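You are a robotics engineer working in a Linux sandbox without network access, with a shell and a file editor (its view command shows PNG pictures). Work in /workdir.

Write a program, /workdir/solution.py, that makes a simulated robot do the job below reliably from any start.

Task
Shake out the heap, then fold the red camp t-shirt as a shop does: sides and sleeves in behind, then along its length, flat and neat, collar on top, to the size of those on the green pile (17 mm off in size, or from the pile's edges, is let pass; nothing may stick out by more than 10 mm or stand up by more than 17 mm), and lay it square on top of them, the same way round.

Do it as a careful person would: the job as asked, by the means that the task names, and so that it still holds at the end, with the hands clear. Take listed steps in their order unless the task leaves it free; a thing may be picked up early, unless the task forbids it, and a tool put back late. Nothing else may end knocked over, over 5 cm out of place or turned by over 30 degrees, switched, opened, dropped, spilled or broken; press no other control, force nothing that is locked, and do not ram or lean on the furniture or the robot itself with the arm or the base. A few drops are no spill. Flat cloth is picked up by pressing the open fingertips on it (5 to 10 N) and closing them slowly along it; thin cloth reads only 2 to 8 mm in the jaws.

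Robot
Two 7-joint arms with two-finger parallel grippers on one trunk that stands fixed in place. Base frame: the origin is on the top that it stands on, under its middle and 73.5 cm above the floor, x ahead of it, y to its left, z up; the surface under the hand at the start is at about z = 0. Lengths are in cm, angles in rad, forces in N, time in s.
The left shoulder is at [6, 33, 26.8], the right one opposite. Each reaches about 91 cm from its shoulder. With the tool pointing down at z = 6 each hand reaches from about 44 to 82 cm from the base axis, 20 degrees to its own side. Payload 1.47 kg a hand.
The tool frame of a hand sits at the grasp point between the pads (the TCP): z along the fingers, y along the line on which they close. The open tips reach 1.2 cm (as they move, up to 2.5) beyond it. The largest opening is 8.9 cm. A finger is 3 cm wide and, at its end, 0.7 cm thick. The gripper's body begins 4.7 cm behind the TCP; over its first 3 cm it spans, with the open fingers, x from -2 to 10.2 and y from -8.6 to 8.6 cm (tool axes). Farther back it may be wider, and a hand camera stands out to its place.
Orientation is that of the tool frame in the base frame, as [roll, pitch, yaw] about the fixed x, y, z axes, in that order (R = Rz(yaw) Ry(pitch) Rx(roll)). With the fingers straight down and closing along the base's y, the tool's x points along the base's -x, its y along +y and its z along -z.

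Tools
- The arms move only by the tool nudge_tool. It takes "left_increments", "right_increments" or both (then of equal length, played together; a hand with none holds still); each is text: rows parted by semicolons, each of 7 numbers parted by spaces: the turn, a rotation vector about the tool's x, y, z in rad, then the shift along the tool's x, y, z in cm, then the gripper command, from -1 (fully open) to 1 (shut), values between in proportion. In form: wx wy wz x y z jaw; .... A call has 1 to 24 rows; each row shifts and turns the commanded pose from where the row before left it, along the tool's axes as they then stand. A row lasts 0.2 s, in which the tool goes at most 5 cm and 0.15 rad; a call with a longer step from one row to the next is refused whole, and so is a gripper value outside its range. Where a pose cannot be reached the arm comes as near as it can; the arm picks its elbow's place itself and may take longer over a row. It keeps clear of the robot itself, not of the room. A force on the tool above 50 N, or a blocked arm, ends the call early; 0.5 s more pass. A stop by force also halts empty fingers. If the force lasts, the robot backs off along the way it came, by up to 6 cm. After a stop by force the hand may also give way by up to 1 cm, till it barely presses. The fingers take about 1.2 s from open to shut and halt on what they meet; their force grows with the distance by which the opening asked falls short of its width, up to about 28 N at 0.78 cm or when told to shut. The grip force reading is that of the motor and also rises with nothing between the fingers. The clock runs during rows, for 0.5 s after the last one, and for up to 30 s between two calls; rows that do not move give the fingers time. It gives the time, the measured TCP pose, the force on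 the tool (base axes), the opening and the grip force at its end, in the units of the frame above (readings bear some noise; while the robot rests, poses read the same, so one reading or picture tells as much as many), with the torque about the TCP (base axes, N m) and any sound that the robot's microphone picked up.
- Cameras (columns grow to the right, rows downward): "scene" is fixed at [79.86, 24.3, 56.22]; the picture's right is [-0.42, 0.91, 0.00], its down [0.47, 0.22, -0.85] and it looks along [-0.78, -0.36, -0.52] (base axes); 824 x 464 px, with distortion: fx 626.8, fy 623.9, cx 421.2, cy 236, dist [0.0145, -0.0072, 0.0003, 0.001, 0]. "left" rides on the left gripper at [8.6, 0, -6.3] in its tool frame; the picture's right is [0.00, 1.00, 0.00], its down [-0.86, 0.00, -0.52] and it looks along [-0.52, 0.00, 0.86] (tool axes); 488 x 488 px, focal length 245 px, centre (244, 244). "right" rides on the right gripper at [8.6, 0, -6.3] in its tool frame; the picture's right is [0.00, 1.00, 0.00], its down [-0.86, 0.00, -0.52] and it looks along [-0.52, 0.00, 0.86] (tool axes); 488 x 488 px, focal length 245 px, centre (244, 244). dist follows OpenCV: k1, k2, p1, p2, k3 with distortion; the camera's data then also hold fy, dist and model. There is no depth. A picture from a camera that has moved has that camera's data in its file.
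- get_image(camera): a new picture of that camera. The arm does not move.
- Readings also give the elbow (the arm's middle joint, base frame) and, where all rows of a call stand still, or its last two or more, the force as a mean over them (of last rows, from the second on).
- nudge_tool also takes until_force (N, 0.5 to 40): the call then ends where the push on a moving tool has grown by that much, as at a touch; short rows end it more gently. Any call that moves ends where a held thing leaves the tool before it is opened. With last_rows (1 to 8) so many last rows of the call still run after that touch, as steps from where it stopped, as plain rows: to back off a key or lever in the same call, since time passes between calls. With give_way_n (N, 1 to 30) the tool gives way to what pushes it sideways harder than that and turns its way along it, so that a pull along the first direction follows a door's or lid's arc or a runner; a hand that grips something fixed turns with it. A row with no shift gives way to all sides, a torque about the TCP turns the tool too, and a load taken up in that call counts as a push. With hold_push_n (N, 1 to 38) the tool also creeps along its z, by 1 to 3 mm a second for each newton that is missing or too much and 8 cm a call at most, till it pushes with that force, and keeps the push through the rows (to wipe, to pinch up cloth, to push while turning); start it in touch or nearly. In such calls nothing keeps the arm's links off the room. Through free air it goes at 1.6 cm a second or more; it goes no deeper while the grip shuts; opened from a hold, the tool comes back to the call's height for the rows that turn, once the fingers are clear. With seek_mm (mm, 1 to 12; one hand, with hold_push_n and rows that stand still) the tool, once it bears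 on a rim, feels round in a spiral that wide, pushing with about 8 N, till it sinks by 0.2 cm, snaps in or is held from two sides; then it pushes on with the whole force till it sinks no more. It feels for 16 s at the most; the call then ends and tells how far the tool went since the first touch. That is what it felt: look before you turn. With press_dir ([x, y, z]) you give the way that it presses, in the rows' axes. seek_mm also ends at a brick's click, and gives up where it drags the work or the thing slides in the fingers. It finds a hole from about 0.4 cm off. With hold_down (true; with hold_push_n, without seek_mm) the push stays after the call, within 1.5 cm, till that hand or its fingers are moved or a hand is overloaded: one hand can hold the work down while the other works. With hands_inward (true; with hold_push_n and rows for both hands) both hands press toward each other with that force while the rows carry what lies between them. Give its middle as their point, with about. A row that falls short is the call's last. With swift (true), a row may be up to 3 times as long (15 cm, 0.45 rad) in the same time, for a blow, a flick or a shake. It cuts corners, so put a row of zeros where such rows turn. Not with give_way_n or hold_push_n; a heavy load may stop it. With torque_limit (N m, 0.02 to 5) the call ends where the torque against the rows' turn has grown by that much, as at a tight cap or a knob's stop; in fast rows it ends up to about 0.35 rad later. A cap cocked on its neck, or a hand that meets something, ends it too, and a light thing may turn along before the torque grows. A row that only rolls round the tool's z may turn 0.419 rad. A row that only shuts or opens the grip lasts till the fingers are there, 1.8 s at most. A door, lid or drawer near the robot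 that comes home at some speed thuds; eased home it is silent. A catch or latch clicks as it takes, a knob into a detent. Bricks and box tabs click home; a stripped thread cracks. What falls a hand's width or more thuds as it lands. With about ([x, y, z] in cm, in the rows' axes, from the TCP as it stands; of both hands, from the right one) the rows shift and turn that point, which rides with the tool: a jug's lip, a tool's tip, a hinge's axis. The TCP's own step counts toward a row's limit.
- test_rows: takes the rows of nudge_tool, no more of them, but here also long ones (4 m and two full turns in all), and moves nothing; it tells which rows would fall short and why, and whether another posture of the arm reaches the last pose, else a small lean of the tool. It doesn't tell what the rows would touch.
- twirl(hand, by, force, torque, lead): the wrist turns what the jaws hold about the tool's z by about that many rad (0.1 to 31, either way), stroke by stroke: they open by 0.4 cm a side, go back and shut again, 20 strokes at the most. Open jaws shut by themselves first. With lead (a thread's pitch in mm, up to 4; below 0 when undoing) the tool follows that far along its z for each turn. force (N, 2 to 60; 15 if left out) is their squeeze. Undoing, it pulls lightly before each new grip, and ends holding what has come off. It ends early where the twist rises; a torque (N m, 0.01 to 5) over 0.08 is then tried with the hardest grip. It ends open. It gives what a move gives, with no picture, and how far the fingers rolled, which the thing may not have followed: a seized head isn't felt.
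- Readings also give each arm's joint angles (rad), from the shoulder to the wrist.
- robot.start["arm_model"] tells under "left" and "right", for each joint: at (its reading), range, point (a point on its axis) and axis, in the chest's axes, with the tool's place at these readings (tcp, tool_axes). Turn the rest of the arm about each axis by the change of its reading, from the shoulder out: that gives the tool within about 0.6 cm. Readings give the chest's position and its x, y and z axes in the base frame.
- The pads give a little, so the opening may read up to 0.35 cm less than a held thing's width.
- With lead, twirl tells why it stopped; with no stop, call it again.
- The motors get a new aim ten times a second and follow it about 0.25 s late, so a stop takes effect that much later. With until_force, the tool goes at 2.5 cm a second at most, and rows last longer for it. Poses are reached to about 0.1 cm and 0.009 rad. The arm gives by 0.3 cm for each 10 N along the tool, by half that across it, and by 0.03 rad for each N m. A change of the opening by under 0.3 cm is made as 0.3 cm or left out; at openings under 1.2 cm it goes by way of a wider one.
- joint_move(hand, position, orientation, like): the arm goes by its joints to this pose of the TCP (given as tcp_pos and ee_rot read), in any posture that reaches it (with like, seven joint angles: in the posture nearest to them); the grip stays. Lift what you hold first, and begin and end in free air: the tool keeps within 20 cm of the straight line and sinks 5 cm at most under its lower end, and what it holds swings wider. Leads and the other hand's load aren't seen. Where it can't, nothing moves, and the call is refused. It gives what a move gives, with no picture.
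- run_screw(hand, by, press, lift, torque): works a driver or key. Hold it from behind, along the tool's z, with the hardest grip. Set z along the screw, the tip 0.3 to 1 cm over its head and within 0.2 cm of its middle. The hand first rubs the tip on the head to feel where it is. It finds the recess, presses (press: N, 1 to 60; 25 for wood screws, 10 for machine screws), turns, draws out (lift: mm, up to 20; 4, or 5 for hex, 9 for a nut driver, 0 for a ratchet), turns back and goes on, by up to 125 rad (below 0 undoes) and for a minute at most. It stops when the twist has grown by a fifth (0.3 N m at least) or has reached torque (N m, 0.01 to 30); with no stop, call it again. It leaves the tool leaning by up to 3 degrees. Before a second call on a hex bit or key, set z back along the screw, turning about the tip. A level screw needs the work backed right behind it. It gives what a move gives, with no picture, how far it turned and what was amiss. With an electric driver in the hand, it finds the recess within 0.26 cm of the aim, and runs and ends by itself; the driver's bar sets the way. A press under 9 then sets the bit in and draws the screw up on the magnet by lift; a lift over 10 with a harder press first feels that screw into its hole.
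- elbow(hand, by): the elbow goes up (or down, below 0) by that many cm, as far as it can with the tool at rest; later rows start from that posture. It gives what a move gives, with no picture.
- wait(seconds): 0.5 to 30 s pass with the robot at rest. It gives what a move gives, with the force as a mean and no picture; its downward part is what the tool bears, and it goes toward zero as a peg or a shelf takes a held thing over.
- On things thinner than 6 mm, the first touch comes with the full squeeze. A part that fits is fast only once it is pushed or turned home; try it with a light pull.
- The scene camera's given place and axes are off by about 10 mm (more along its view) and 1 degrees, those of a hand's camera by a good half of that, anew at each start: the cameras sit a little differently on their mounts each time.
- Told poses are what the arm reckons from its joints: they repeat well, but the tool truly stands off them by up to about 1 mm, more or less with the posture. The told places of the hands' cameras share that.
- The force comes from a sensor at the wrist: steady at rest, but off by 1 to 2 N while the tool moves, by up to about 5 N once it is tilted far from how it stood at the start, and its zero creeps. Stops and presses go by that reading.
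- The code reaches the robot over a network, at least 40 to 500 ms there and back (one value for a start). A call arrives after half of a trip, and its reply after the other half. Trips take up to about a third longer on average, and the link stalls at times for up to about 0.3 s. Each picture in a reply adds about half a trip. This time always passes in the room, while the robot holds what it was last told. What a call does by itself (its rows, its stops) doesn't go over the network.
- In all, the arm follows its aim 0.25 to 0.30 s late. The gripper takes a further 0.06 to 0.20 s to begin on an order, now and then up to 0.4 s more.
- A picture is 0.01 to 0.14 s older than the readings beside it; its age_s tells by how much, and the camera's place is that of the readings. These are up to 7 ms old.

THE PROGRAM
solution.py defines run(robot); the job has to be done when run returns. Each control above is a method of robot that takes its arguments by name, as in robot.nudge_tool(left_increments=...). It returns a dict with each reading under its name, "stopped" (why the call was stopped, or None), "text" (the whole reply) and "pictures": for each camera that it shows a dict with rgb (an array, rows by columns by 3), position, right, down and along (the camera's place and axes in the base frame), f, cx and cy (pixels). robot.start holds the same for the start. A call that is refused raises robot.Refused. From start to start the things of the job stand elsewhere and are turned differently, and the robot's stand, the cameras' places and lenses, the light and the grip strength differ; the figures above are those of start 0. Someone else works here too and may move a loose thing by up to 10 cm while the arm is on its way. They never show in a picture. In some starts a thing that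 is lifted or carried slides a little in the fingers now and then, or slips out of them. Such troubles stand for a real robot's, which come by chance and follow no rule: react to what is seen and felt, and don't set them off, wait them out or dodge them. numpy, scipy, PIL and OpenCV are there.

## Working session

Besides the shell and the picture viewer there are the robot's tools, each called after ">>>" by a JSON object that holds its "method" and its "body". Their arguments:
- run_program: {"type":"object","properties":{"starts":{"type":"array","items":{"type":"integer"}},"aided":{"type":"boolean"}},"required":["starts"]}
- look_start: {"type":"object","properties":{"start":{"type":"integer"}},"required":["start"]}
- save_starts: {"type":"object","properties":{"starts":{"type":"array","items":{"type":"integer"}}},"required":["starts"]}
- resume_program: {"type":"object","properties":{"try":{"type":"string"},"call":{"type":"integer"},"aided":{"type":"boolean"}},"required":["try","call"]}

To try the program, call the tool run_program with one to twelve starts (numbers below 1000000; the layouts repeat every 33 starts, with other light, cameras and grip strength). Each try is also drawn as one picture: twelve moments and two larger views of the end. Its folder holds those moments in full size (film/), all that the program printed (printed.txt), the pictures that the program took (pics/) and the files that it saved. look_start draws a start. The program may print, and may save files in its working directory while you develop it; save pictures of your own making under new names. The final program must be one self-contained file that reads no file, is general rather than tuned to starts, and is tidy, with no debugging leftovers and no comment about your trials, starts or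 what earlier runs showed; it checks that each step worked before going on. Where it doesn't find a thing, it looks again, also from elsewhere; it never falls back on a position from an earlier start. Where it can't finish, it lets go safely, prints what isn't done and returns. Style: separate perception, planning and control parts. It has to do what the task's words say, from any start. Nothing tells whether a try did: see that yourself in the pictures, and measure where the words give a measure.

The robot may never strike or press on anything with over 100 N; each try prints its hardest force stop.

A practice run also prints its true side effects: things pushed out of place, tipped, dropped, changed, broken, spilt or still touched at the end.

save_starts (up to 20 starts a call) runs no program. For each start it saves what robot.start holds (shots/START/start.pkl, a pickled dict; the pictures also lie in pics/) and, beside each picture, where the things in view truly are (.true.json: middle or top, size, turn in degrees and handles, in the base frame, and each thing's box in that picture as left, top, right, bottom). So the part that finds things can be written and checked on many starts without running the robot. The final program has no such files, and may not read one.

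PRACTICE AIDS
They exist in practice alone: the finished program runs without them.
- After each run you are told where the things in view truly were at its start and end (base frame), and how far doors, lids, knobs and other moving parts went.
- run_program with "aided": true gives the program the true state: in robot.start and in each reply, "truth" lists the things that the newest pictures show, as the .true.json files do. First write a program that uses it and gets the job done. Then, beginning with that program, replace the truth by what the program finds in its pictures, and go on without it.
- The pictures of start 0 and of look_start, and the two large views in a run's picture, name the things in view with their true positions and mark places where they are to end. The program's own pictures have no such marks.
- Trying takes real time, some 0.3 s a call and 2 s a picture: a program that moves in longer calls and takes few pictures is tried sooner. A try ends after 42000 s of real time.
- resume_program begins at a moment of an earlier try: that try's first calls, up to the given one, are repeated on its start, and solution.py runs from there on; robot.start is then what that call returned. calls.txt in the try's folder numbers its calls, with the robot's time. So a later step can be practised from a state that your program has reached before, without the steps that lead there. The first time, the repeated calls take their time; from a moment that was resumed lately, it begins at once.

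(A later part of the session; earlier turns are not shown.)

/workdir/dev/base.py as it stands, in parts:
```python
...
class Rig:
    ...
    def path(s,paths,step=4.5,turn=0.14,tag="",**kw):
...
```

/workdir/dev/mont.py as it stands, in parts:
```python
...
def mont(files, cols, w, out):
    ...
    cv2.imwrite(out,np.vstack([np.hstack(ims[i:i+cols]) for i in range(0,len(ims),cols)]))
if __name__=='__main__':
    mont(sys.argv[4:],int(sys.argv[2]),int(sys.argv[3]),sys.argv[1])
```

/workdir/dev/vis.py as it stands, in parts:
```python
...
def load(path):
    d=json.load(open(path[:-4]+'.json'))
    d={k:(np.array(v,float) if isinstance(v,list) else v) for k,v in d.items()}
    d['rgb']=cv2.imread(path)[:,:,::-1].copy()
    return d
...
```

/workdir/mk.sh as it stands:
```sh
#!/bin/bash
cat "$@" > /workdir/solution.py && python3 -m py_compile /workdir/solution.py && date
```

View /workdir/dev/m.png

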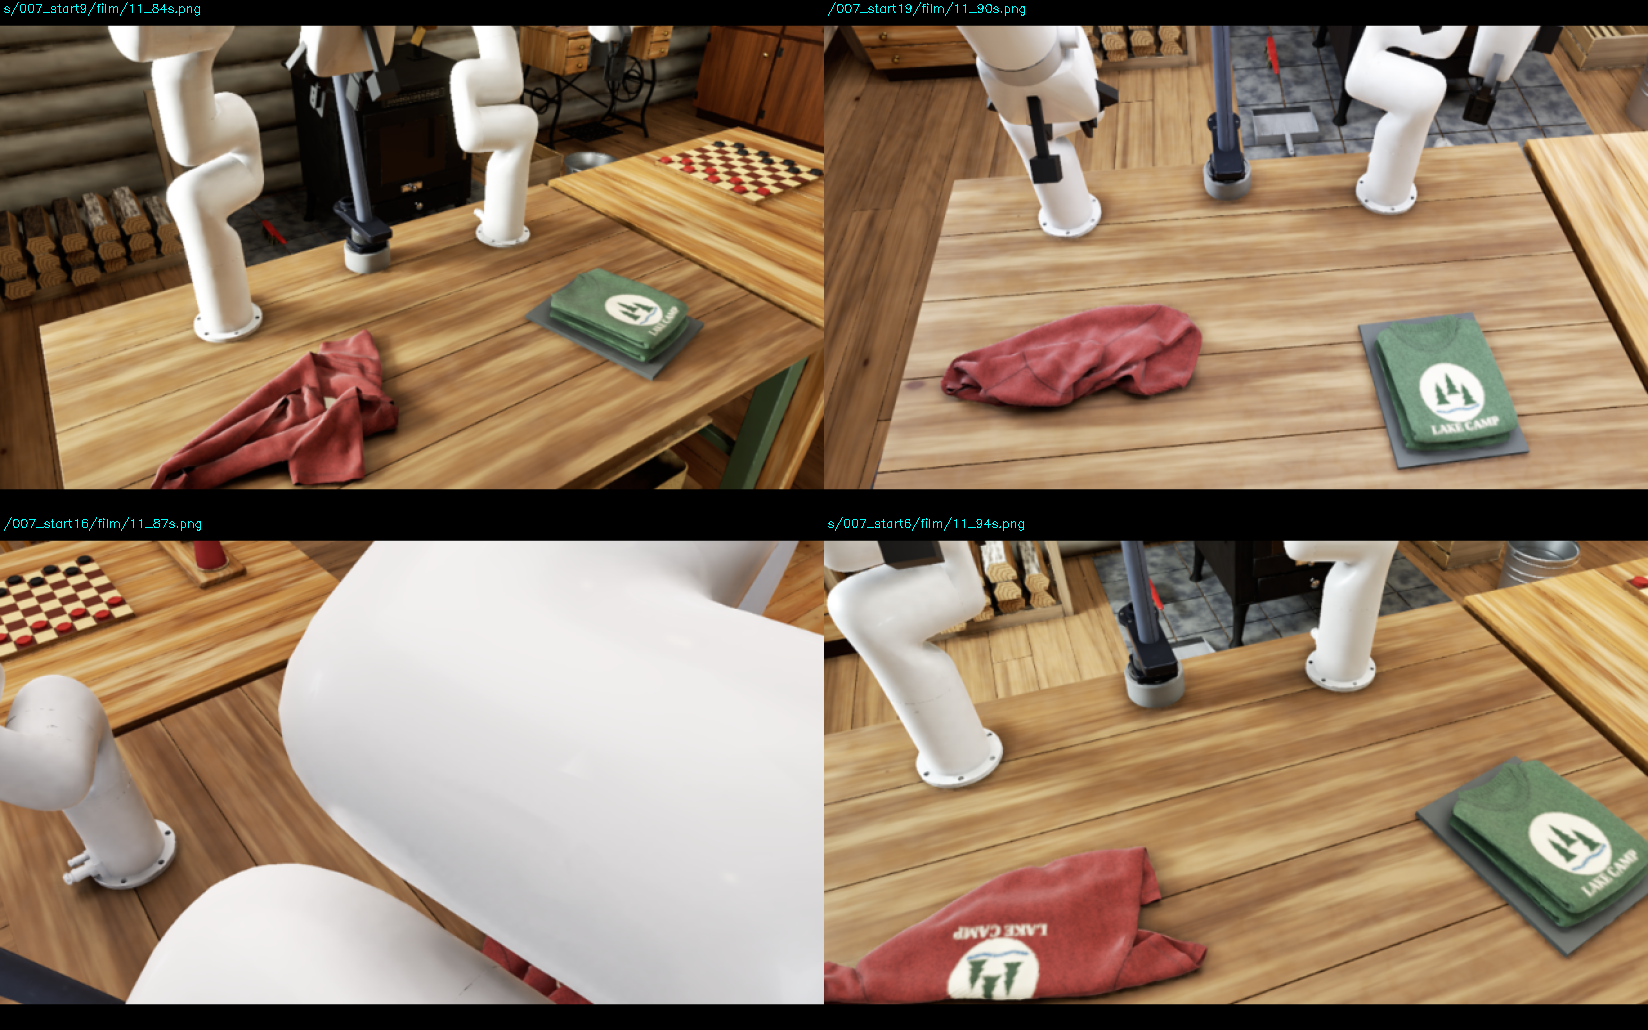

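```bash
cd /workdir && cat > dev/lib.py <<'E'
import math
from dataclasses import dataclass, replace
import cv2
import numpy as np
from scipy.spatial.transform import Rotation

HANDS=("left","right")
SHOULDER={"left":np.array([6.,33.]),"right":np.array([6.,-33.])}
DOWN=np.diag([-1.,1.,-1.])
def unit(v): return np.asarray(v,float)/(np.linalg.norm(v)+1e-9)
def perp(v): return np.array([-v[1],v[0]])
def heading(v): return math.atan2(v[1],v[0])
def direction(a): return np.array([math.cos(a),math.sin(a)])
def other(h): return "left" if h=="right" else "right"
rad=math.radians
@dataclass
class Pose:
    pos: np.ndarray
    yaw: float
    lean: np.ndarray   # horizontal way in which the fingers lean, rad
    gap: float
    def rot(s):
        return Rotation.from_rotvec([s.lean[1],-s.lean[0],0]).as_matrix()@Rotation.from_rotvec([0,0,s.yaw]).as_matrix()@DOWN
    def blend(s,o,t):
        return Pose(s.pos+(o.pos-s.pos)*t,s.yaw+(o.yaw-s.yaw)*t,s.lean+(o.lean-s.lean)*t,s.gap+(o.gap-s.gap)*t)
def reach_lean(h,pos):
    d=np.asarray(pos[:2])-SHOULDER[h]; r=np.linalg.norm(d)
    for deg in sorted(range(-20,76),key=abs):
        b=rad(deg); w=math.hypot(r-24.7*math.sin(b)-7.6*math.cos(b),pos[2]+24.7*math.cos(b)-7.6*math.sin(b)-26.8)
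        if 13<w<62: return unit(d)*b
    return unit(d)*rad(60)
def mid_yaw(h,xy): return heading(np.asarray(xy[:2])-SHOULDER[h])+(math.pi if h=="left" else -math.pi)
def near_angle(a,ref,period): return a+period*round((ref-a)/period)
def P(h,pos,yaw,gap,lean=None):
    pos=np.array(pos,float)
    return Pose(pos,yaw,reach_lean(h,pos) if lean is None else np.array(lean,float),gap)
class Arms:
    def __init__(s,robot):
        s.robot=robot; s.reply=robot.start; s.aim={}
        for h in HANDS:
            gap=s.reply[h+"_finger_gap"]; p=s.measured(h,None); p.gap=gap if gap>1.5 else 0.; s.aim[h]=p
    def measured(s,h,ref):
        pos=np.array(s.reply[h+"_tcp_pos"],float); R=Rotation.from_euler("xyz",s.reply[h+"_ee_rot"]).as_matrix()
        z=R[:,2]; lean=unit(z[:2])*math.acos(min(1,-z[2]))
        flat=Rotation.from_rotvec([lean[1],-lean[0],0]).as_matrix().T@R
        yaw=near_angle(heading(-flat[:2,0]),mid_yaw(h,pos) if ref is None else ref.yaw,2*math.pi)
        return Pose(pos,yaw,lean,ref.gap if ref else 0.)
    def gap(s,h): return s.reply[h+"_finger_gap"]
    def force(s,h): return np.array(s.reply[h+"_wrist_force"])
    def move(s,legs,step=4.8,turn=0.145,tag="",**kw):
        "legs: list of dicts hand->Pose, with optional 'rows'"
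        hands=[h for h in HANDS if any(h in l for l in legs)]
        track={h:[s.measured(h,s.aim[h])] for h in hands}
        for leg in legs:
            a={h:track[h][-1] for h in hands}; b={h:leg.get(h,a[h]) for h in hands}
            n=max([leg.get("rows",1)]+[math.ceil(max(np.linalg.norm(b[h].pos-a[h].pos)/step,
                 (abs(b[h].yaw-a[h].yaw)+np.linalg.norm(b[h].lean-a[h].lean))/turn)-1e-6) for h in hands])
            for h in hands: track[h]+=[a[h].blend(b[h],(i+1)/n) for i in range(n)]
        rows={h:[s.row(a,b) for a,b in zip(track[h],track[h][1:])] for h in hands}
        N=len(rows[hands[0]]); k=math.ceil(N/24); per=math.ceil(N/k)
        for i in range(0,N,per):
            s.robot.tag=tag
            s.reply=s.robot.nudge_tool(**{h+"_increments":";".join(rows[h][i:i+per]) for h in hands},**kw)
            for h in hands: s.aim[h]=s.measured(h,track[h][min(i+per,N)])
            if s.reply["stopped"]: return False
        return True
    @staticmethod
    def row(a,b):
        R=a.rot()
        v=[*Rotation.from_matrix(R.T@b.rot()).as_rotvec(),*(R.T@(b.pos-a.pos)),np.clip(1-2*b.gap/8.9,-1,1)]
        return " ".join(f"{x:.5f}" for x in v)
    def look(s,h): return s.robot.get_image(camera=h)["pictures"][h]
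def project(p,Q):
    q=np.asarray(Q,float)-p['position']
    z=q@p['along']; zz=np.where(z>1e-3,z,np.nan)
    return np.stack([p['cx']+p['f']*(q@p['right'])/zz-0.5,p['cy']+p['f']*(q@p['down'])/zz-0.5],-1)
X0,X1,Y0,Y1,RES=-10,80,-70,70,0.25
def ortho(p,img,z=0):
    X,Y=np.meshgrid(np.arange(X0,X1,RES),np.arange(Y0,Y1,RES),indexing='ij')
    uv=np.nan_to_num(project(p,np.stack([X,Y,np.full_like(X,z)],-1)),nan=-10).astype(np.float32)
    return cv2.remap(img,uv[...,0],uv[...,1],cv2.INTER_LINEAR)
def redness(rgb):
    l=np.log(cv2.GaussianBlur(rgb.astype(np.float32),(0,0),0.7)+6)
    return l[...,0]+l[...,2]-2*l[...,1]
def red_mask(p,z=0.6):
    f=redness(p['rgb']); f-=np.median(f[:280])
    m=((f>0.5)&(p['rgb'][...,0]>35)).astype(np.float32)
    o=(ortho(p,m,z)>0.5).astype(np.uint8)
    o=cv2.morphologyEx(o,cv2.MORPH_CLOSE,np.ones((5,5),np.uint8))
    n,lab,st,_=cv2.connectedComponentsWithStats(o)
    return lab==1+np.argmax(st[1:,4])
def cells(m):
    i,j=np.nonzero(m); return np.stack([X0+i*RES,Y0+j*RES],1)
def view_pose(h,xy,height=56,yaw=None,gap=4.):
    "the hand's camera looks down on xy"
    yaw=mid_yaw(h,xy) if yaw is None else yaw
    cam=-direction(yaw); lean=cam*rad(18)
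    p=Pose(np.zeros(3),yaw,lean,gap)
    p.pos=np.array([*xy,height])-p.rot()@np.array([8.6,0,-6.3])
    return p
def pinch(A,targets,gap=4.,push=6,top=9):
    "targets: hand -> (xy,yaw)"
    A.move([{h:P(h,[*xy,top],yaw,gap) for h,(xy,yaw) in targets.items()},
            {**{h:P(h,[*xy,3.0],yaw,gap) for h,(xy,yaw) in targets.items()},"rows":3}],tag="approach")
    now={h:A.measured(h,A.aim[h]) for h in targets}
    A.move([{**now,"rows":4},{**{h:replace(p,gap=0.,pos=p.pos+[0.07,0,0]) for h,p in now.items()},"rows":7},{"rows":1}],hold_push_n=push,tag="pinch")
E
cat > dev/spy.py <<'E'
import pickle as _pk, time as _tm
class Spy:
    "development wrapper: logs calls and truth to files"
    def __init__(s,robot):
        s.r=robot; s.start=robot.start; s.Refused=robot.Refused; s.tag=""; s.n=0; s.t0=_tm.time(); s.f=open("log.txt","w"); s.rec=[]; s.truth=None
        s.take(robot.start); s.rec.append(dict(n=0,kind="start",truth=robot.start.get("truth"),pics=s.meta(robot.start)))
    def take(s,rep):
        for t in rep.get("truth") or []:
            if "red" in t["name"]: s.truth=t
    def meta(s,rep): return {c:{k:v for k,v in p.items() if k!="rgb"} for c,p in rep.get("pictures",{}).items()}
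    def log(s,*a): print(*a,file=s.f,flush=True)
    def __getattr__(s,name):
        fn=getattr(s.r,name)
        def call(**kw):
            rep=fn(**kw); s.n+=1; s.take(rep)
            if name=="get_image":
                s.log(f"[{s.n}] look {kw['camera']} {s.tag}",s.truth and {k:s.truth[k] for k in("own_corners","neck","lies_open","top_z")})
                s.rec.append(dict(n=s.n,kind="look",tag=s.tag,cam=kw["camera"],truth=rep.get("truth"),pics=s.meta(rep)))
                _pk.dump(s.rec,open("rec.pkl","wb"))
            elif "t" in rep:
                s.log(f"[{s.n}] {s.tag} t={rep['t']} real={_tm.time()-s.t0:.0f}",*[f"| {h[0]} {rep[h+'_tcp_pos']} F{rep[h+'_wrist_force']} g{rep[h+'_finger_gap']} e{rep[h+'_elbow'][2]:.0f}" for h in ("left","right")],
                      "STOP "+str(rep["stopped"])[:150] if rep["stopped"] else "",*[l[:200] for l in rep["text"].split("\n") if "short" in l or "sound" in l or "slid" in l])
            return rep
        return call
E
cat > dev/e5.py <<'E'
def shake(A,hands,amp=12,n=2):
    up={h:A.measured(h,A.aim[h]) for h in hands}; dn={h:replace(p,pos=p.pos-[0,0,amp]) for h,p in up.items()}
    A.move([dn,{"rows":1},up,{"rows":1}]*n,step=14.5,swift=True,tag="shake")
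def far_tip(pic,a):
    Q=cells(red_mask(pic)); Q=Q[Q[:,1]>a[1]]
    tip=Q[np.argmax(np.linalg.norm(Q-a,axis=1))]
    d=unit(tip-Q[np.linalg.norm(Q-tip,axis=1)<4].mean(0))
    return tip,d
def grip_yaw(h,xy,d): return near_angle(heading(d),mid_yaw(h,xy),math.pi)
def lift_two(A,width,H,x=48,yc=-10):
    cur={h:A.measured(h,A.aim[h]) for h in HANDS}
    line=heading(cur["left"].pos[:2]-cur["right"].pos[:2]); sep=np.linalg.norm(cur["left"].pos-cur["right"].pos)
    sg={"left":1,"right":-1}
    yaw={h:near_angle(math.pi/2,cur[h].yaw+math.pi/2-line,math.pi) for h in HANDS}
    for h in HANDS:
        m=mid_yaw(h,(x,yc+sg[h]*width/2))
        if abs(yaw[h]-m)>rad(160): yaw[h]=near_angle(yaw[h],m,math.pi)
    A.move([{h:replace(cur[h],pos=cur[h].pos+[0,0,8]) for h in HANDS},{h:P(h,[x,yc+sg[h]*width/2,H],yaw[h],0) for h in HANDS}],tag="lift2")
    return yaw
def stretch(A,extra,force=4):
    cur={h:A.measured(h,A.aim[h]) for h in HANDS}; d=unit(cur["left"].pos-cur["right"].pos)
    A.move([{"left":replace(cur["left"],pos=cur["left"].pos+d*extra/2),"right":replace(cur["right"],pos=cur["right"].pos-d*extra/2)}],step=0.5,until_force=force,tag="stretch")
    return np.linalg.norm(A.aim["left"].pos-A.aim["right"].pos)
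def lay_two(A,hang,x0,x1,yaw):
    cur={h:A.measured(h,A.aim[h]) for h in HANDS}; s=np.sign(x1-x0)
    at=lambda x,z,gap=0:{h:P(h,[x,cur[h].pos[1],z],yaw[h],gap) for h in HANDS}
    A.move([at(x0,hang+3),at(x1-s*6,6),at(x1,3.6)],tag="lay2",step=4)
    A.move([{**at(x1,3.6,3),"rows":3},at(x1+s,10,4)],tag="release")
def observe(A,xy,h="right"):
    o=other(h)
    A.move([{h:view_pose(h,xy),o:P(o,[32,SHOULDER[o][1]*1.05,35],A.aim[o].yaw if abs(A.aim[o].yaw-mid_yaw(o,[32,SHOULDER[o][1]]))<2.6 else mid_yaw(o,[32,SHOULDER[o][1]]),4)}],tag="observe")
    return A.look(h)
def run(robot):
    robot=Spy(robot); A=Arms(robot); R,L="right","left"
    c=np.array(robot.truth["centre"]); rng=np.random.default_rng(int(c[0]*100)+1)
    p=c[:2]+rng.uniform(-3,3,2); y=mid_yaw(R,p)+0.6
    A.move([{L:P(L,[32,33,40],rad(120),4),R:P(R,[*p,20],y,4)}],tag="top")
    A.move([{R:P(R,[*p,6.5],y,4)},{R:P(R,[*p,6.5],y,0),"rows":2}],tag="top")
    a=np.array([40,-42.])
    for rnd in range(2):
        cur=A.measured(R,A.aim[R]); y=near_angle(math.pi/2,cur.yaw,math.pi) if rnd else rad(-90)
        if abs(y-mid_yaw(R,a))>2.6: y=near_angle(y,mid_yaw(R,a),math.pi)
        hang=[40,54][rnd]
        A.move([{R:replace(cur,pos=cur.pos+[0,0,12])},{R:P(R,[40,3,hang+5],y,0)}],tag="lift")
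        shake(A,[R],n=1)
        A.move([{R:P(R,[40,6,hang],y,0)},{R:P(R,[40,-34,12],y,0)},{R:P(R,[*a,4],y,0)}],tag="lay")
        if rnd==0:
            A.move([{R:P(R,[*a,4],y,4),"rows":3},{R:P(R,[*a,12],y,4)},{R:view_pose(R,[40,-22])}],tag="release")
            tip,d=far_tip(A.look(R),a); q=tip-1.8*d
            pinch(A,{R:(q,grip_yaw(R,q,d))})
        else:
            A.move([{L:view_pose(L,[40,-5],height=45)}],tag="view")
            tip,d=far_tip(A.look(L),a); q=tip-1.8*d
            pinch(A,{L:(q,grip_yaw(L,q,d))})
    sep=np.linalg.norm(A.aim[L].pos-A.aim[R].pos)
    yaw=lift_two(A,sep-1,42)
    w=stretch(A,14); robot.log("width",w); robot.tag="hung"; A.look("scene")
    shake(A,HANDS,amp=8,n=1)
    lay_two(A,34,56,22,yaw)
    for rnd in range(2):
        pic=observe(A,[40,-10]); T=np.array(robot.truth["own_corners"])
        m=red_mask(pic); Q=cells(m); cnt=cv2.findContours(m.astype(np.uint8),cv2.RETR_EXTERNAL,cv2.CHAIN_APPROX_NONE)[0][0][:,0,::-1]*RES+[X0,Y0]
        ex=[np.linalg.norm(cnt-t[:2],axis=1).min()<2.0 for t in T]; robot.log("exposed",ex)
        if ex[0] and ex[1] and np.linalg.norm(T[0]-T[1])>16: pair,W,hang=(0,1),24,46
        elif ex[2] and ex[3]: pair,W,hang=(2,3),42,36
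        else: break
        pts=sorted([T[k,:2] for k in pair],key=lambda t:t[1]+0.3*t[0]); tg={}
        for h,t in zip((R,L),pts):
            q=t+1.8*unit(Q[np.linalg.norm(Q-t,axis=1)<5].mean(0)-t); tg[h]=(q,grip_yaw(h,q,pts[1]-pts[0]))
        robot.log("pair",pair,tg)
        A.move([{h:P(h,[*q,25],y,4) for h,(q,y) in tg.items()}],tag="over")
        pinch(A,tg)
        sep=np.linalg.norm(A.aim[L].pos-A.aim[R].pos)
        yaw=lift_two(A,max(min(sep,W+4),W),hang+6)
        w=stretch(A,12); robot.log("width",w); robot.tag="hung"; A.look("scene")
        shake(A,HANDS,amp=8,n=1)
        lay_two(A,hang,62,17 if pair==(0,1) else 24,yaw)
    observe(A,[40,-10])
E
./mk.sh dev/lib.py dev/spy.py dev/e5.py
```

```text
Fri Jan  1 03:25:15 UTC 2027
```

>>> {"method": "run_program", "body": {"starts": [1,6,17,19,11,23,8,9], "aided": true}}

```text
start 1: the program ran to its end; ended at 78 s after 26 calls; force stops 0; side effects: none; picture: runs/008_start1/film.png
truly, at the start (base frame, cm): red camp t-shirt middle [49.4, -4.7, 2.9], its own corners (two of the hem, then the upper outer ends) [[43.9, -2.6, 0.1], [50.2, -2.2, 0.1], [57.0, -0.2, 0.2], [43.0, -8.7, 0.1]], the middle of its top edge [55.3, -4.4, 1.7], 20% lying open; folded green t-shirt middle [51.8, 41.4, 4.0], turned 102.0 degrees; folded green t-shirt middle [51.9, 40.5, 1.9], turned 99.0 degrees; shirt board middle [52.2, 41.2, 0.5], turned 100.0 degrees
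truly, at the end (base frame, cm): red camp t-shirt middle [41.8, -37.4, 1.9], its own corners (two of the hem, then the upper outer ends) [[21.4, -33.8, 0.7], [46.4, -34.4, 3.9], [43.9, -35.5, 0.1], [50.3, -28.5, 2.4]], the middle of its top edge [50.0, -44.5, 0.2], 30% lying open; folded green t-shirt middle [51.8, 41.4, 4.0], turned 102.0 degrees; folded green t-shirt middle [51.9, 40.5, 1.9], turned 99.0 degrees; shirt board middle [52.2, 41.2, 0.5], turned 100.0 degrees

start 6: the program ran to its end; ended at 145 s after 46 calls; force stops 0; side effects: none; picture: runs/008_start6/film.png
truly, at the start (base frame, cm): red camp t-shirt middle [53.3, -2.2, 2.9], its own corners (two of the hem, then the upper outer ends) [[47.8, -0.4, 0.1], [54.1, 0.2, 0.1], [60.8, 2.4, 0.2], [47.1, -6.5, 0.1]], the middle of its top edge [59.2, -1.8, 1.7], 20% lying open; folded green t-shirt middle [50.2, 41.6, 4.0], turned 104.0 degrees; folded green t-shirt middle [50.3, 40.6, 1.9], turned 101.0 degrees; shirt board middle [50.5, 41.3, 0.5], turned 102.0 degrees
truly, at the end (base frame, cm): red camp t-shirt middle [35.4, -8.9, 0.6], its own corners (two of the hem, then the upper outer ends) [[13.6, -21.5, 2.2], [15.8, 8.3, 1.6], [41.7, 7.1, 0.1], [46.1, -28.3, 0.1]], the middle of its top edge [55.4, -9.3, 0.2], 86% lying open; folded green t-shirt middle [50.2, 41.6, 4.0], turned 104.0 degrees; folded green t-shirt middle [50.3, 40.6, 1.9], turned 101.0 degrees; shirt board middle [50.5, 41.3, 0.5], turned 102.0 degrees

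start 17: the program ran to its end; ended at 77 s after 26 calls; force stops 0; side effects: none; picture: runs/008_start17/film.png
truly, at the start (base frame, cm): red camp t-shirt middle [48.1, 1.9, 2.9], its own corners (two of the hem, then the upper outer ends) [[42.6, 4.0, 0.1], [48.9, 4.4, 0.1], [55.7, 6.4, 0.2], [41.7, -2.1, 0.1]], the middle of its top edge [54.0, 2.2, 1.7], 21% lying open; folded green t-shirt middle [49.0, 28.2, 4.0], turned 92.0 degrees; folded green t-shirt middle [49.2, 27.9, 1.9], turned 89.0 degrees; shirt board middle [49.3, 27.9, 0.5], turned 90.0 degrees
truly, at the end (base frame, cm): red camp t-shirt middle [28.3, -17.7, 0.7], its own corners (two of the hem, then the upper outer ends) [[33.9, -13.3, 0.6], [13.9, 5.0, 1.1], [47.4, -4.1, 0.3], [21.7, -32.9, 2.5]], the middle of its top edge [41.0, -29.2, 0.2], 64% lying open; folded green t-shirt middle [49.0, 28.2, 4.0], turned 92.0 degrees; folded green t-shirt middle [49.2, 27.9, 1.9], turned 89.0 degrees; shirt board middle [49.3, 27.9, 0.5], turned 90.0 degrees

start 19: the program ran to its end; ended at 75 s after 26 calls; force stops 0; side effects: none; picture: runs/008_start19/film.png
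truly, at the start (base frame, cm): red camp t-shirt middle [49.3, -3.2, 2.9], its own corners (two of the hem, then the upper outer ends) [[43.5, -2.6, 0.1], [49.6, -0.6, 0.1], [55.7, 3.0, 0.2], [44.2, -8.7, 0.1]], the middle of its top edge [55.0, -1.5, 1.7], 20% lying open; folded green t-shirt middle [50.3, 32.0, 4.0], turned 93.0 degrees; folded green t-shirt middle [50.3, 31.5, 1.9], turned 91.0 degrees; shirt board middle [50.6, 31.7, 0.5], turned 92.0 degrees
truly, at the end (base frame, cm): red camp t-shirt middle [39.9, 9.1, 2.1], its own corners (two of the hem, then the upper outer ends) [[51.7, 3.7, 0.4], [49.2, 5.5, 0.2], [45.3, 16.7, 0.1], [31.9, 13.1, 2.1]], the middle of its top edge [30.6, 17.8, 0.2], 34% lying open; folded green t-shirt middle [50.3, 32.0, 4.0], turned 93.0 degrees; folded green t-shirt middle [50.3, 31.5, 1.9], turned 91.0 degrees; shirt board middle [50.6, 31.7, 0.5], turned 92.0 degrees

start 11: the program ran to its end; ended at 82 s after 26 calls; force stops 0; side effects: none; picture: runs/008_start11/film.png
truly, at the start (base frame, cm): red camp t-shirt middle [43.7, 0.0, 2.9], its own corners (two of the hem, then the upper outer ends) [[39.0, 3.4, 0.1], [45.3, 2.1, 0.1], [52.3, 2.1, 0.2], [36.5, -2.2, 0.1]], the middle of its top edge [49.5, -1.4, 1.7], 20% lying open; folded green t-shirt middle [49.7, 37.9, 4.0], turned 106.0 degrees; folded green t-shirt middle [49.8, 37.1, 1.9], turned 104.0 degrees; shirt board middle [50.0, 37.7, 0.5], turned 105.0 degrees
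truly, at the end (base frame, cm): red camp t-shirt middle [27.8, -9.0, 1.2], its own corners (two of the hem, then the upper outer ends) [[29.2, -26.4, 1.1], [36.7, -25.2, 1.0], [43.5, -5.2, 1.2], [23.1, 3.3, 0.1]], the middle of its top edge [25.8, 3.3, 0.5], 54% lying open; folded green t-shirt middle [49.7, 37.9, 4.0], turned 106.0 degrees; folded green t-shirt middle [49.8, 37.1, 1.9], turned 104.0 degrees; shirt board middle [50.0, 37.7, 0.5], turned 105.0 degrees

start 23: the program ran to its end; ended at 84 s after 26 calls; force stops 0; side effects: none; picture: runs/008_start23/film.png
truly, at the start (base frame, cm): red camp t-shirt middle [51.1, -12.2, 2.9], its own corners (two of the hem, then the upper outer ends) [[45.6, -10.1, 0.1], [52.0, -9.7, 0.1], [58.7, -7.7, 0.2], [44.7, -16.2, 0.1]], the middle of its top edge [57.0, -12.0, 1.7], 20% lying open; folded green t-shirt middle [50.7, 27.0, 4.0], turned 86.0 degrees; folded green t-shirt middle [50.8, 27.1, 1.9], turned 84.0 degrees; shirt board middle [50.9, 26.7, 0.5], turned 85.0 degrees
truly, at the end (base frame, cm): red camp t-shirt middle [26.6, -16.5, 0.9], its own corners (two of the hem, then the upper outer ends) [[19.5, 11.0, 0.8], [37.6, -11.7, 1.8], [22.7, -40.4, 2.7], [40.4, -7.1, 0.1]], the middle of its top edge [30.9, -30.3, 0.2], 45% lying open; folded green t-shirt middle [50.7, 27.0, 4.0], turned 86.0 degrees; folded green t-shirt middle [50.8, 27.1, 1.9], turned 84.0 degrees; shirt board middle [50.9, 26.7, 0.5], turned 85.0 degrees

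start 8: the program ran to its end; ended at 142 s after 46 calls; force stops 0; side effects: none; picture: runs/008_start8/film.png
truly, at the start (base frame, cm): red camp t-shirt middle [41.7, -7.1, 2.9], its own corners (two of the hem, then the upper outer ends) [[36.8, -3.9, 0.1], [43.1, -4.9, 0.1], [50.1, -4.5, 0.2], [34.6, -9.6, 0.1]], the middle of its top edge [47.5, -8.3, 1.7], 20% lying open; folded green t-shirt middle [51.6, 40.8, 4.0], turned 76.0 degrees
truly, at the end (base frame, cm): red camp t-shirt middle [34.6, -10.1, 0.7], its own corners (two of the hem, then the upper outer ends) [[16.1, -26.8, 1.1], [17.3, 3.8, 2.2], [45.1, 8.1, 0.3], [45.5, -26.2, 0.1]], the middle of its top edge [54.8, -8.8, 0.3], 79% lying open; folded green t-shirt middle [51.6, 40.8, 4.0], turned 76.0 degrees; folded green t-shirt middle [51.7, 40.6, 1.9], turned 73.0 degrees; shirt board middle [51.8, 40.4, 0.5], turned 74.0 degrees

start 9: the program ran to its end; ended at 137 s after 46 calls; force stops 0; side effects: none; picture: runs/008_start9/film.png
truly, at the start (base frame, cm): red camp t-shirt middle [44.3, -8.7, 2.9], its own corners (two of the hem, then the upper outer ends) [[39.0, -6.2, 0.1], [45.4, -6.3, 0.1], [52.3, -5.0, 0.2], [37.6, -12.1, 0.1]], the middle of its top edge [50.2, -9.0, 1.7], 20% lying open; folded green t-shirt middle [44.1, 29.9, 4.0], turned 106.0 degrees; folded green t-shirt middle [44.3, 29.1, 1.9], turned 103.0 degrees; shirt board middle [44.5, 29.7, 0.5], turned 105.0 degrees
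truly, at the end (base frame, cm): red camp t-shirt middle [34.4, -10.9, 0.6], its own corners (two of the hem, then the upper outer ends) [[14.7, -29.2, 1.5], [11.9, 0.3, 1.6], [45.4, 5.3, 1.7], [42.3, -26.0, 0.1]], the middle of its top edge [54.5, -8.5, 0.4], 83% lying open; folded green t-shirt middle [44.1, 29.9, 4.0], turned 106.0 degrees; folded green t-shirt middle [44.3, 29.1, 1.9], turned 103.0 degrees; shirt board middle [44.5, 29.7, 0.5], turned 105.0 degrees
```

```bash
cd /workdir; ls runs/008_start6; cat runs/008_start6/log.txt | cut -c1-200 | head -36; cat > dev/show.py <<'E'
import sys,os; sys.path.insert(0,'/workdir/dev')
from vis import *; from mont import mont
def looks(d):
    rec=pickle.load(open(d+'/rec.pkl','rb'))[1:]
    fs=[f for f in sorted(glob.glob(d+'/pics/*.png')) if not os.path.basename(f).startswith('000_')]
    fs=fs[len(fs)-len(rec):] if len(fs)>len(rec) else fs
    for f,r in zip(fs,rec):
        t=[t for t in (r['truth'] or []) if 'red' in t['name']]
        yield f,r,(t[0] if t else None)
def tile(f,t,box=(5,70,-50,25),res=0.19,z=0.6,label=''):
    o=ortho(load(f),*box,res=res,z=z)
    if t:
        for k,c in enumerate(t['own_corners']+[t['neck']]):
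            cv2.putText(o,'HhSsN'[k],(int((c[1]-box[2])/res)-4,int((c[0]-box[0])/res)+4),0,0.45,(255,255,0),1)
    cv2.putText(o,label,(5,15),0,0.5,(255,255,255),2)
    return o[:,:,::-1]
if __name__=='__main__':
    ims=[]
    for d in sys.argv[2:]:
        for f,r,t in looks(d):
            if r['cam']!='scene': ims.append(tile(f,t,label=d[-7:]+' '+str(r['n'])))
    mont(ims,int(sys.argv[1]),1900//int(sys.argv[1]),'/workdir/dev/m.png')
E
python3 dev/show.py 5 runs/008_start{6,8,9}; cp dev/m.png dev/m2.png; python3 dev/show.py 6 runs/008_start{1,17,19,11,23}
```

```text
calls.txt
film
film.png
log.txt
pics
printed.txt
rec.pkl
solution.py
[1] top t=3.7 real=3 | l [31.95, 33.04, 39.96] F[0.2, 0.1, 0.1] g3.93 e53 | r [54.72, -4.0, 20.06] F[0.1, 0.1, 0.1] g3.96 e52 
[2] top t=11.7 real=121 | l [31.97, 33.02, 39.95] F[0.2, 0.0, 0.2] g3.93 e53 | r [54.74, -4.06, 6.44] F[0.2, -0.2, 0.0] g0.4 e49 
[3] lift t=14.4 real=170 | l [31.97, 33.02, 39.95] F[0.3, 0.0, 0.0] g3.93 e53 | r [39.97, 3.0, 45.01] F[0.8, 0.1, -0.5] g0.4 e55 
[4] shake t=16.1 real=193 | l [31.97, 33.01, 39.95] F[0.2, -0.1, 0.1] g3.93 e53 | r [40.0, 2.93, 45.02] F[0.1, 0.0, -0.8] g0.4 e55 
[5] lay t=20.1 real=255 | l [31.96, 33.01, 39.95] F[0.2, -0.1, 0.2] g3.93 e53 | r [40.14, -42.09, 3.99] F[0.1, 0.5, 1.1] g0.4 e56 
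[6] release t=24.2 real=291 | l [31.97, 33.02, 39.95] F[0.1, -0.1, 0.2] g3.96 e53 | r [33.92, -23.78, 47.27] F[0.2, 0.7, 0.1] g3.93 e52 
[7] look right release {'own_corners': [[40.0, -8.4, 0.4], [35.5, -15.3, 1.2], [36.9, -28.7, 3.0], [47.0, -14.6, 1.1]], 'neck': [40.1, -34.2, 4.1], 'lies_open': 0.27, 'top_z': 6.4}
[8] approach t=28.3 real=298 | l [31.97, 33.02, 39.95] F[0.3, 0.1, 0.2] g3.96 e53 | r [39.3, -10.07, 3.01] F[0.4, 0.1, 0.1] g3.93 e55 
[9] pinch t=36.9 real=403 | l [31.96, 33.02, 39.95] F[0.3, 0.1, 0.3] g3.96 e53 | r [39.53, -10.02, 2.64] F[0.2, 0.6, 5.3] g0.6 e54 
[10] lift t=40.1 real=441 | l [31.97, 33.02, 39.96] F[0.4, 0.0, 0.2] g3.96 e53 | r [40.23, 2.93, 58.53] F[-0.1, 0.8, -0.9] g0.6 e56 
[11] shake t=42.0 real=458 | l [31.97, 33.03, 39.95] F[0.2, -0.2, 0.3] g3.96 e53 | r [40.21, 2.92, 58.64] F[-0.2, 0.8, -0.1] g0.6 e56 
[12] lay t=46.4 real=502 | l [31.97, 33.02, 39.95] F[0.3, -0.2, 0.1] g3.96 e53 | r [39.71, -42.25, 4.07] F[0.4, 0.3, 0.1] g0.6 e56 
[13] view t=48.8 real=536 | l [35.92, -0.38, 36.46] F[0.3, 0.0, 0.3] g3.93 e55 | r [39.73, -42.15, 4.08] F[0.1, 0.1, 0.2] g0.6 e56 
[14] look left view {'own_corners': [[39.8, -41.7, 1.5], [41.0, -23.3, 2.9], [40.6, -2.5, 1.6], [51.0, -22.0, 0.1]], 'neck': [43.9, -7.1, 1.7], 'lies_open': 0.37, 'top_z': 4.2}
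[15] approach t=52.3 real=586 | l [41.12, -4.77, 3.0] F[0.3, -0.1, 0.4] g3.96 e50 | r [39.73, -42.15, 4.08] F[0.1, 0.2, 0.1] g0.6 e56 
[16] pinch t=61.3 real=720 | l [41.14, -4.94, 2.7] F[-0.1, 0.0, 5.8] g0.52 e50 | r [39.73, -42.15, 4.08] F[0.1, 0.2, 0.2] g0.6 e56 
[17] lift2 t=64.7 real=764 | l [48.26, 8.1, 41.54] F[0.1, -0.4, 0.1] g0.48 e55 | r [47.94, -28.16, 41.94] F[0.2, 0.2, -0.7] g0.6 e56 
[18] stretch t=68.1 real=805 | l [48.24, 14.05, 41.47] F[0.3, -3.5, 0.0] g0.48 e56 | r [47.96, -33.98, 42.09] F[0.2, 3.2, -0.3] g0.6 e56 STOP stopped in row 14 (right hand): the force on the tool chan
width 48.03481758058419
[19] look scene hung {'own_corners': [[48.0, -33.4, 39.5], [46.6, -17.3, 26.4], [47.4, 16.1, 38.9], [48.8, -23.4, 11.7]], 'neck': [48.6, 0.4, 20.1], 'lies_open': 0.17, 'top_z': 41.5}
[20] shake t=69.6 real=825 | l [48.24, 14.05, 41.47] F[0.0, -3.3, -0.1] g0.48 e56 | r [47.89, -33.95, 42.02] F[0.4, 3.3, -0.5] g0.6 e56 
[21] lay2 t=73.4 real=874 | l [22.06, 14.1, 3.71] F[0.3, -3.5, 0.3] g0.48 e56 | r [21.94, -34.06, 3.78] F[0.6, 2.8, 0.6] g0.6 e53 
[22] release t=76.1 real=892 | l [20.9, 14.2, 9.89] F[0.1, 0.1, 0.4] g4.0 e52 | r [20.99, -33.89, 9.89] F[0.1, -0.4, 0.0] g4.0 e42 
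[23] observe t=78.9 real=894 | l [31.87, 34.72, 35.08] F[-0.1, 0.0, 0.4] g4.0 e52 | r [34.84, -13.54, 47.43] F[0.1, 1.1, 0.4] g4.0 e54 
[24] look right observe {'own_corners': [[21.0, -34.9, 3.0], [32.6, -18.6, 0.2], [17.0, 6.5, 1.1], [48.8, -23.6, 0.5]], 'neck': [38.8, -0.2, 0.3], 'lies_open': 0.62, 'top_z': 4.5}
exposed [np.True_, np.False_, np.True_, np.True_]
pair (2, 3) {'right': (array([ 47.02013603, -23.33151488]), -3.899534067653141), 'left': (array([17.71708686,  4.84900441]), 2.3836512395264453)}
[25] over t=82.1 real=897 | l [17.79, 4.75, 24.88] F[0.1, 0.2, 0.6] g4.0 e46 | r [47.03, -23.4, 25.05] F[-0.1, 0.2, 0.2] g4.0 e57 
[26] approach t=84.1 real=901 | l [17.68, 4.82, 3.05] F[0.0, 0.0, 0.9] g4.0 e49 | r [47.04, -23.34, 2.95] F[0.1, -0.1, 0.1] g4.0 e54 
[27] pinch t=93.1 real=991 | l [17.78, 4.69, 2.65] F[-1.0, -0.1, 6.2] g0.48 e49 | r [47.17, -23.38, 2.67] F[-1.2, -1.2, 6.0] g0.48 e54 
[28] lift2 t=97.0 real=1031 | l [48.06, 10.99, 41.77] F[0.1, -0.3, -0.1] g0.48 e56 | r [48.16, -30.98, 41.71] F[0.1, 0.1, -0.3] g0.48 e57 
[29] stretch t=99.4 real=1053 | l [47.96, 14.24, 41.79] F[0.1, -3.5, 0.1] g0.48 e56 | r [48.15, -34.18, 41.71] F[0.1, 3.5, -0.5] g0.48 e57 STOP stopped in row 9 (left hand): the force on the tool chan
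width 48.42043886624739
[30] look scene hung {'own_corners': [[46.6, -24.5, 8.8], [48.3, 4.8, 10.6], [48.0, 16.5, 40.2], [48.3, -35.8, 39.7]], 'neck': [49.7, -8.3, 34.2], 'lies_open': 0.12, 'top_z': 41.9}
[31] shake t=100.9 real=1071 | l [48.01, 14.23, 41.78] F[0.0, -3.5, 0.0] g0.48 e56 | r [48.1, -34.15, 41.66] F[0.1, 3.3, -0.2] g0.48 e57 
[32] lay2 t=105.1 real=1122 | l [24.12, 14.29, 3.71] F[0.3, -4.0, 0.5] g0.48 e55 | r [24.01, -34.23, 3.71] F[0.3, 3.6, -0.2] g0.48 e54 
```

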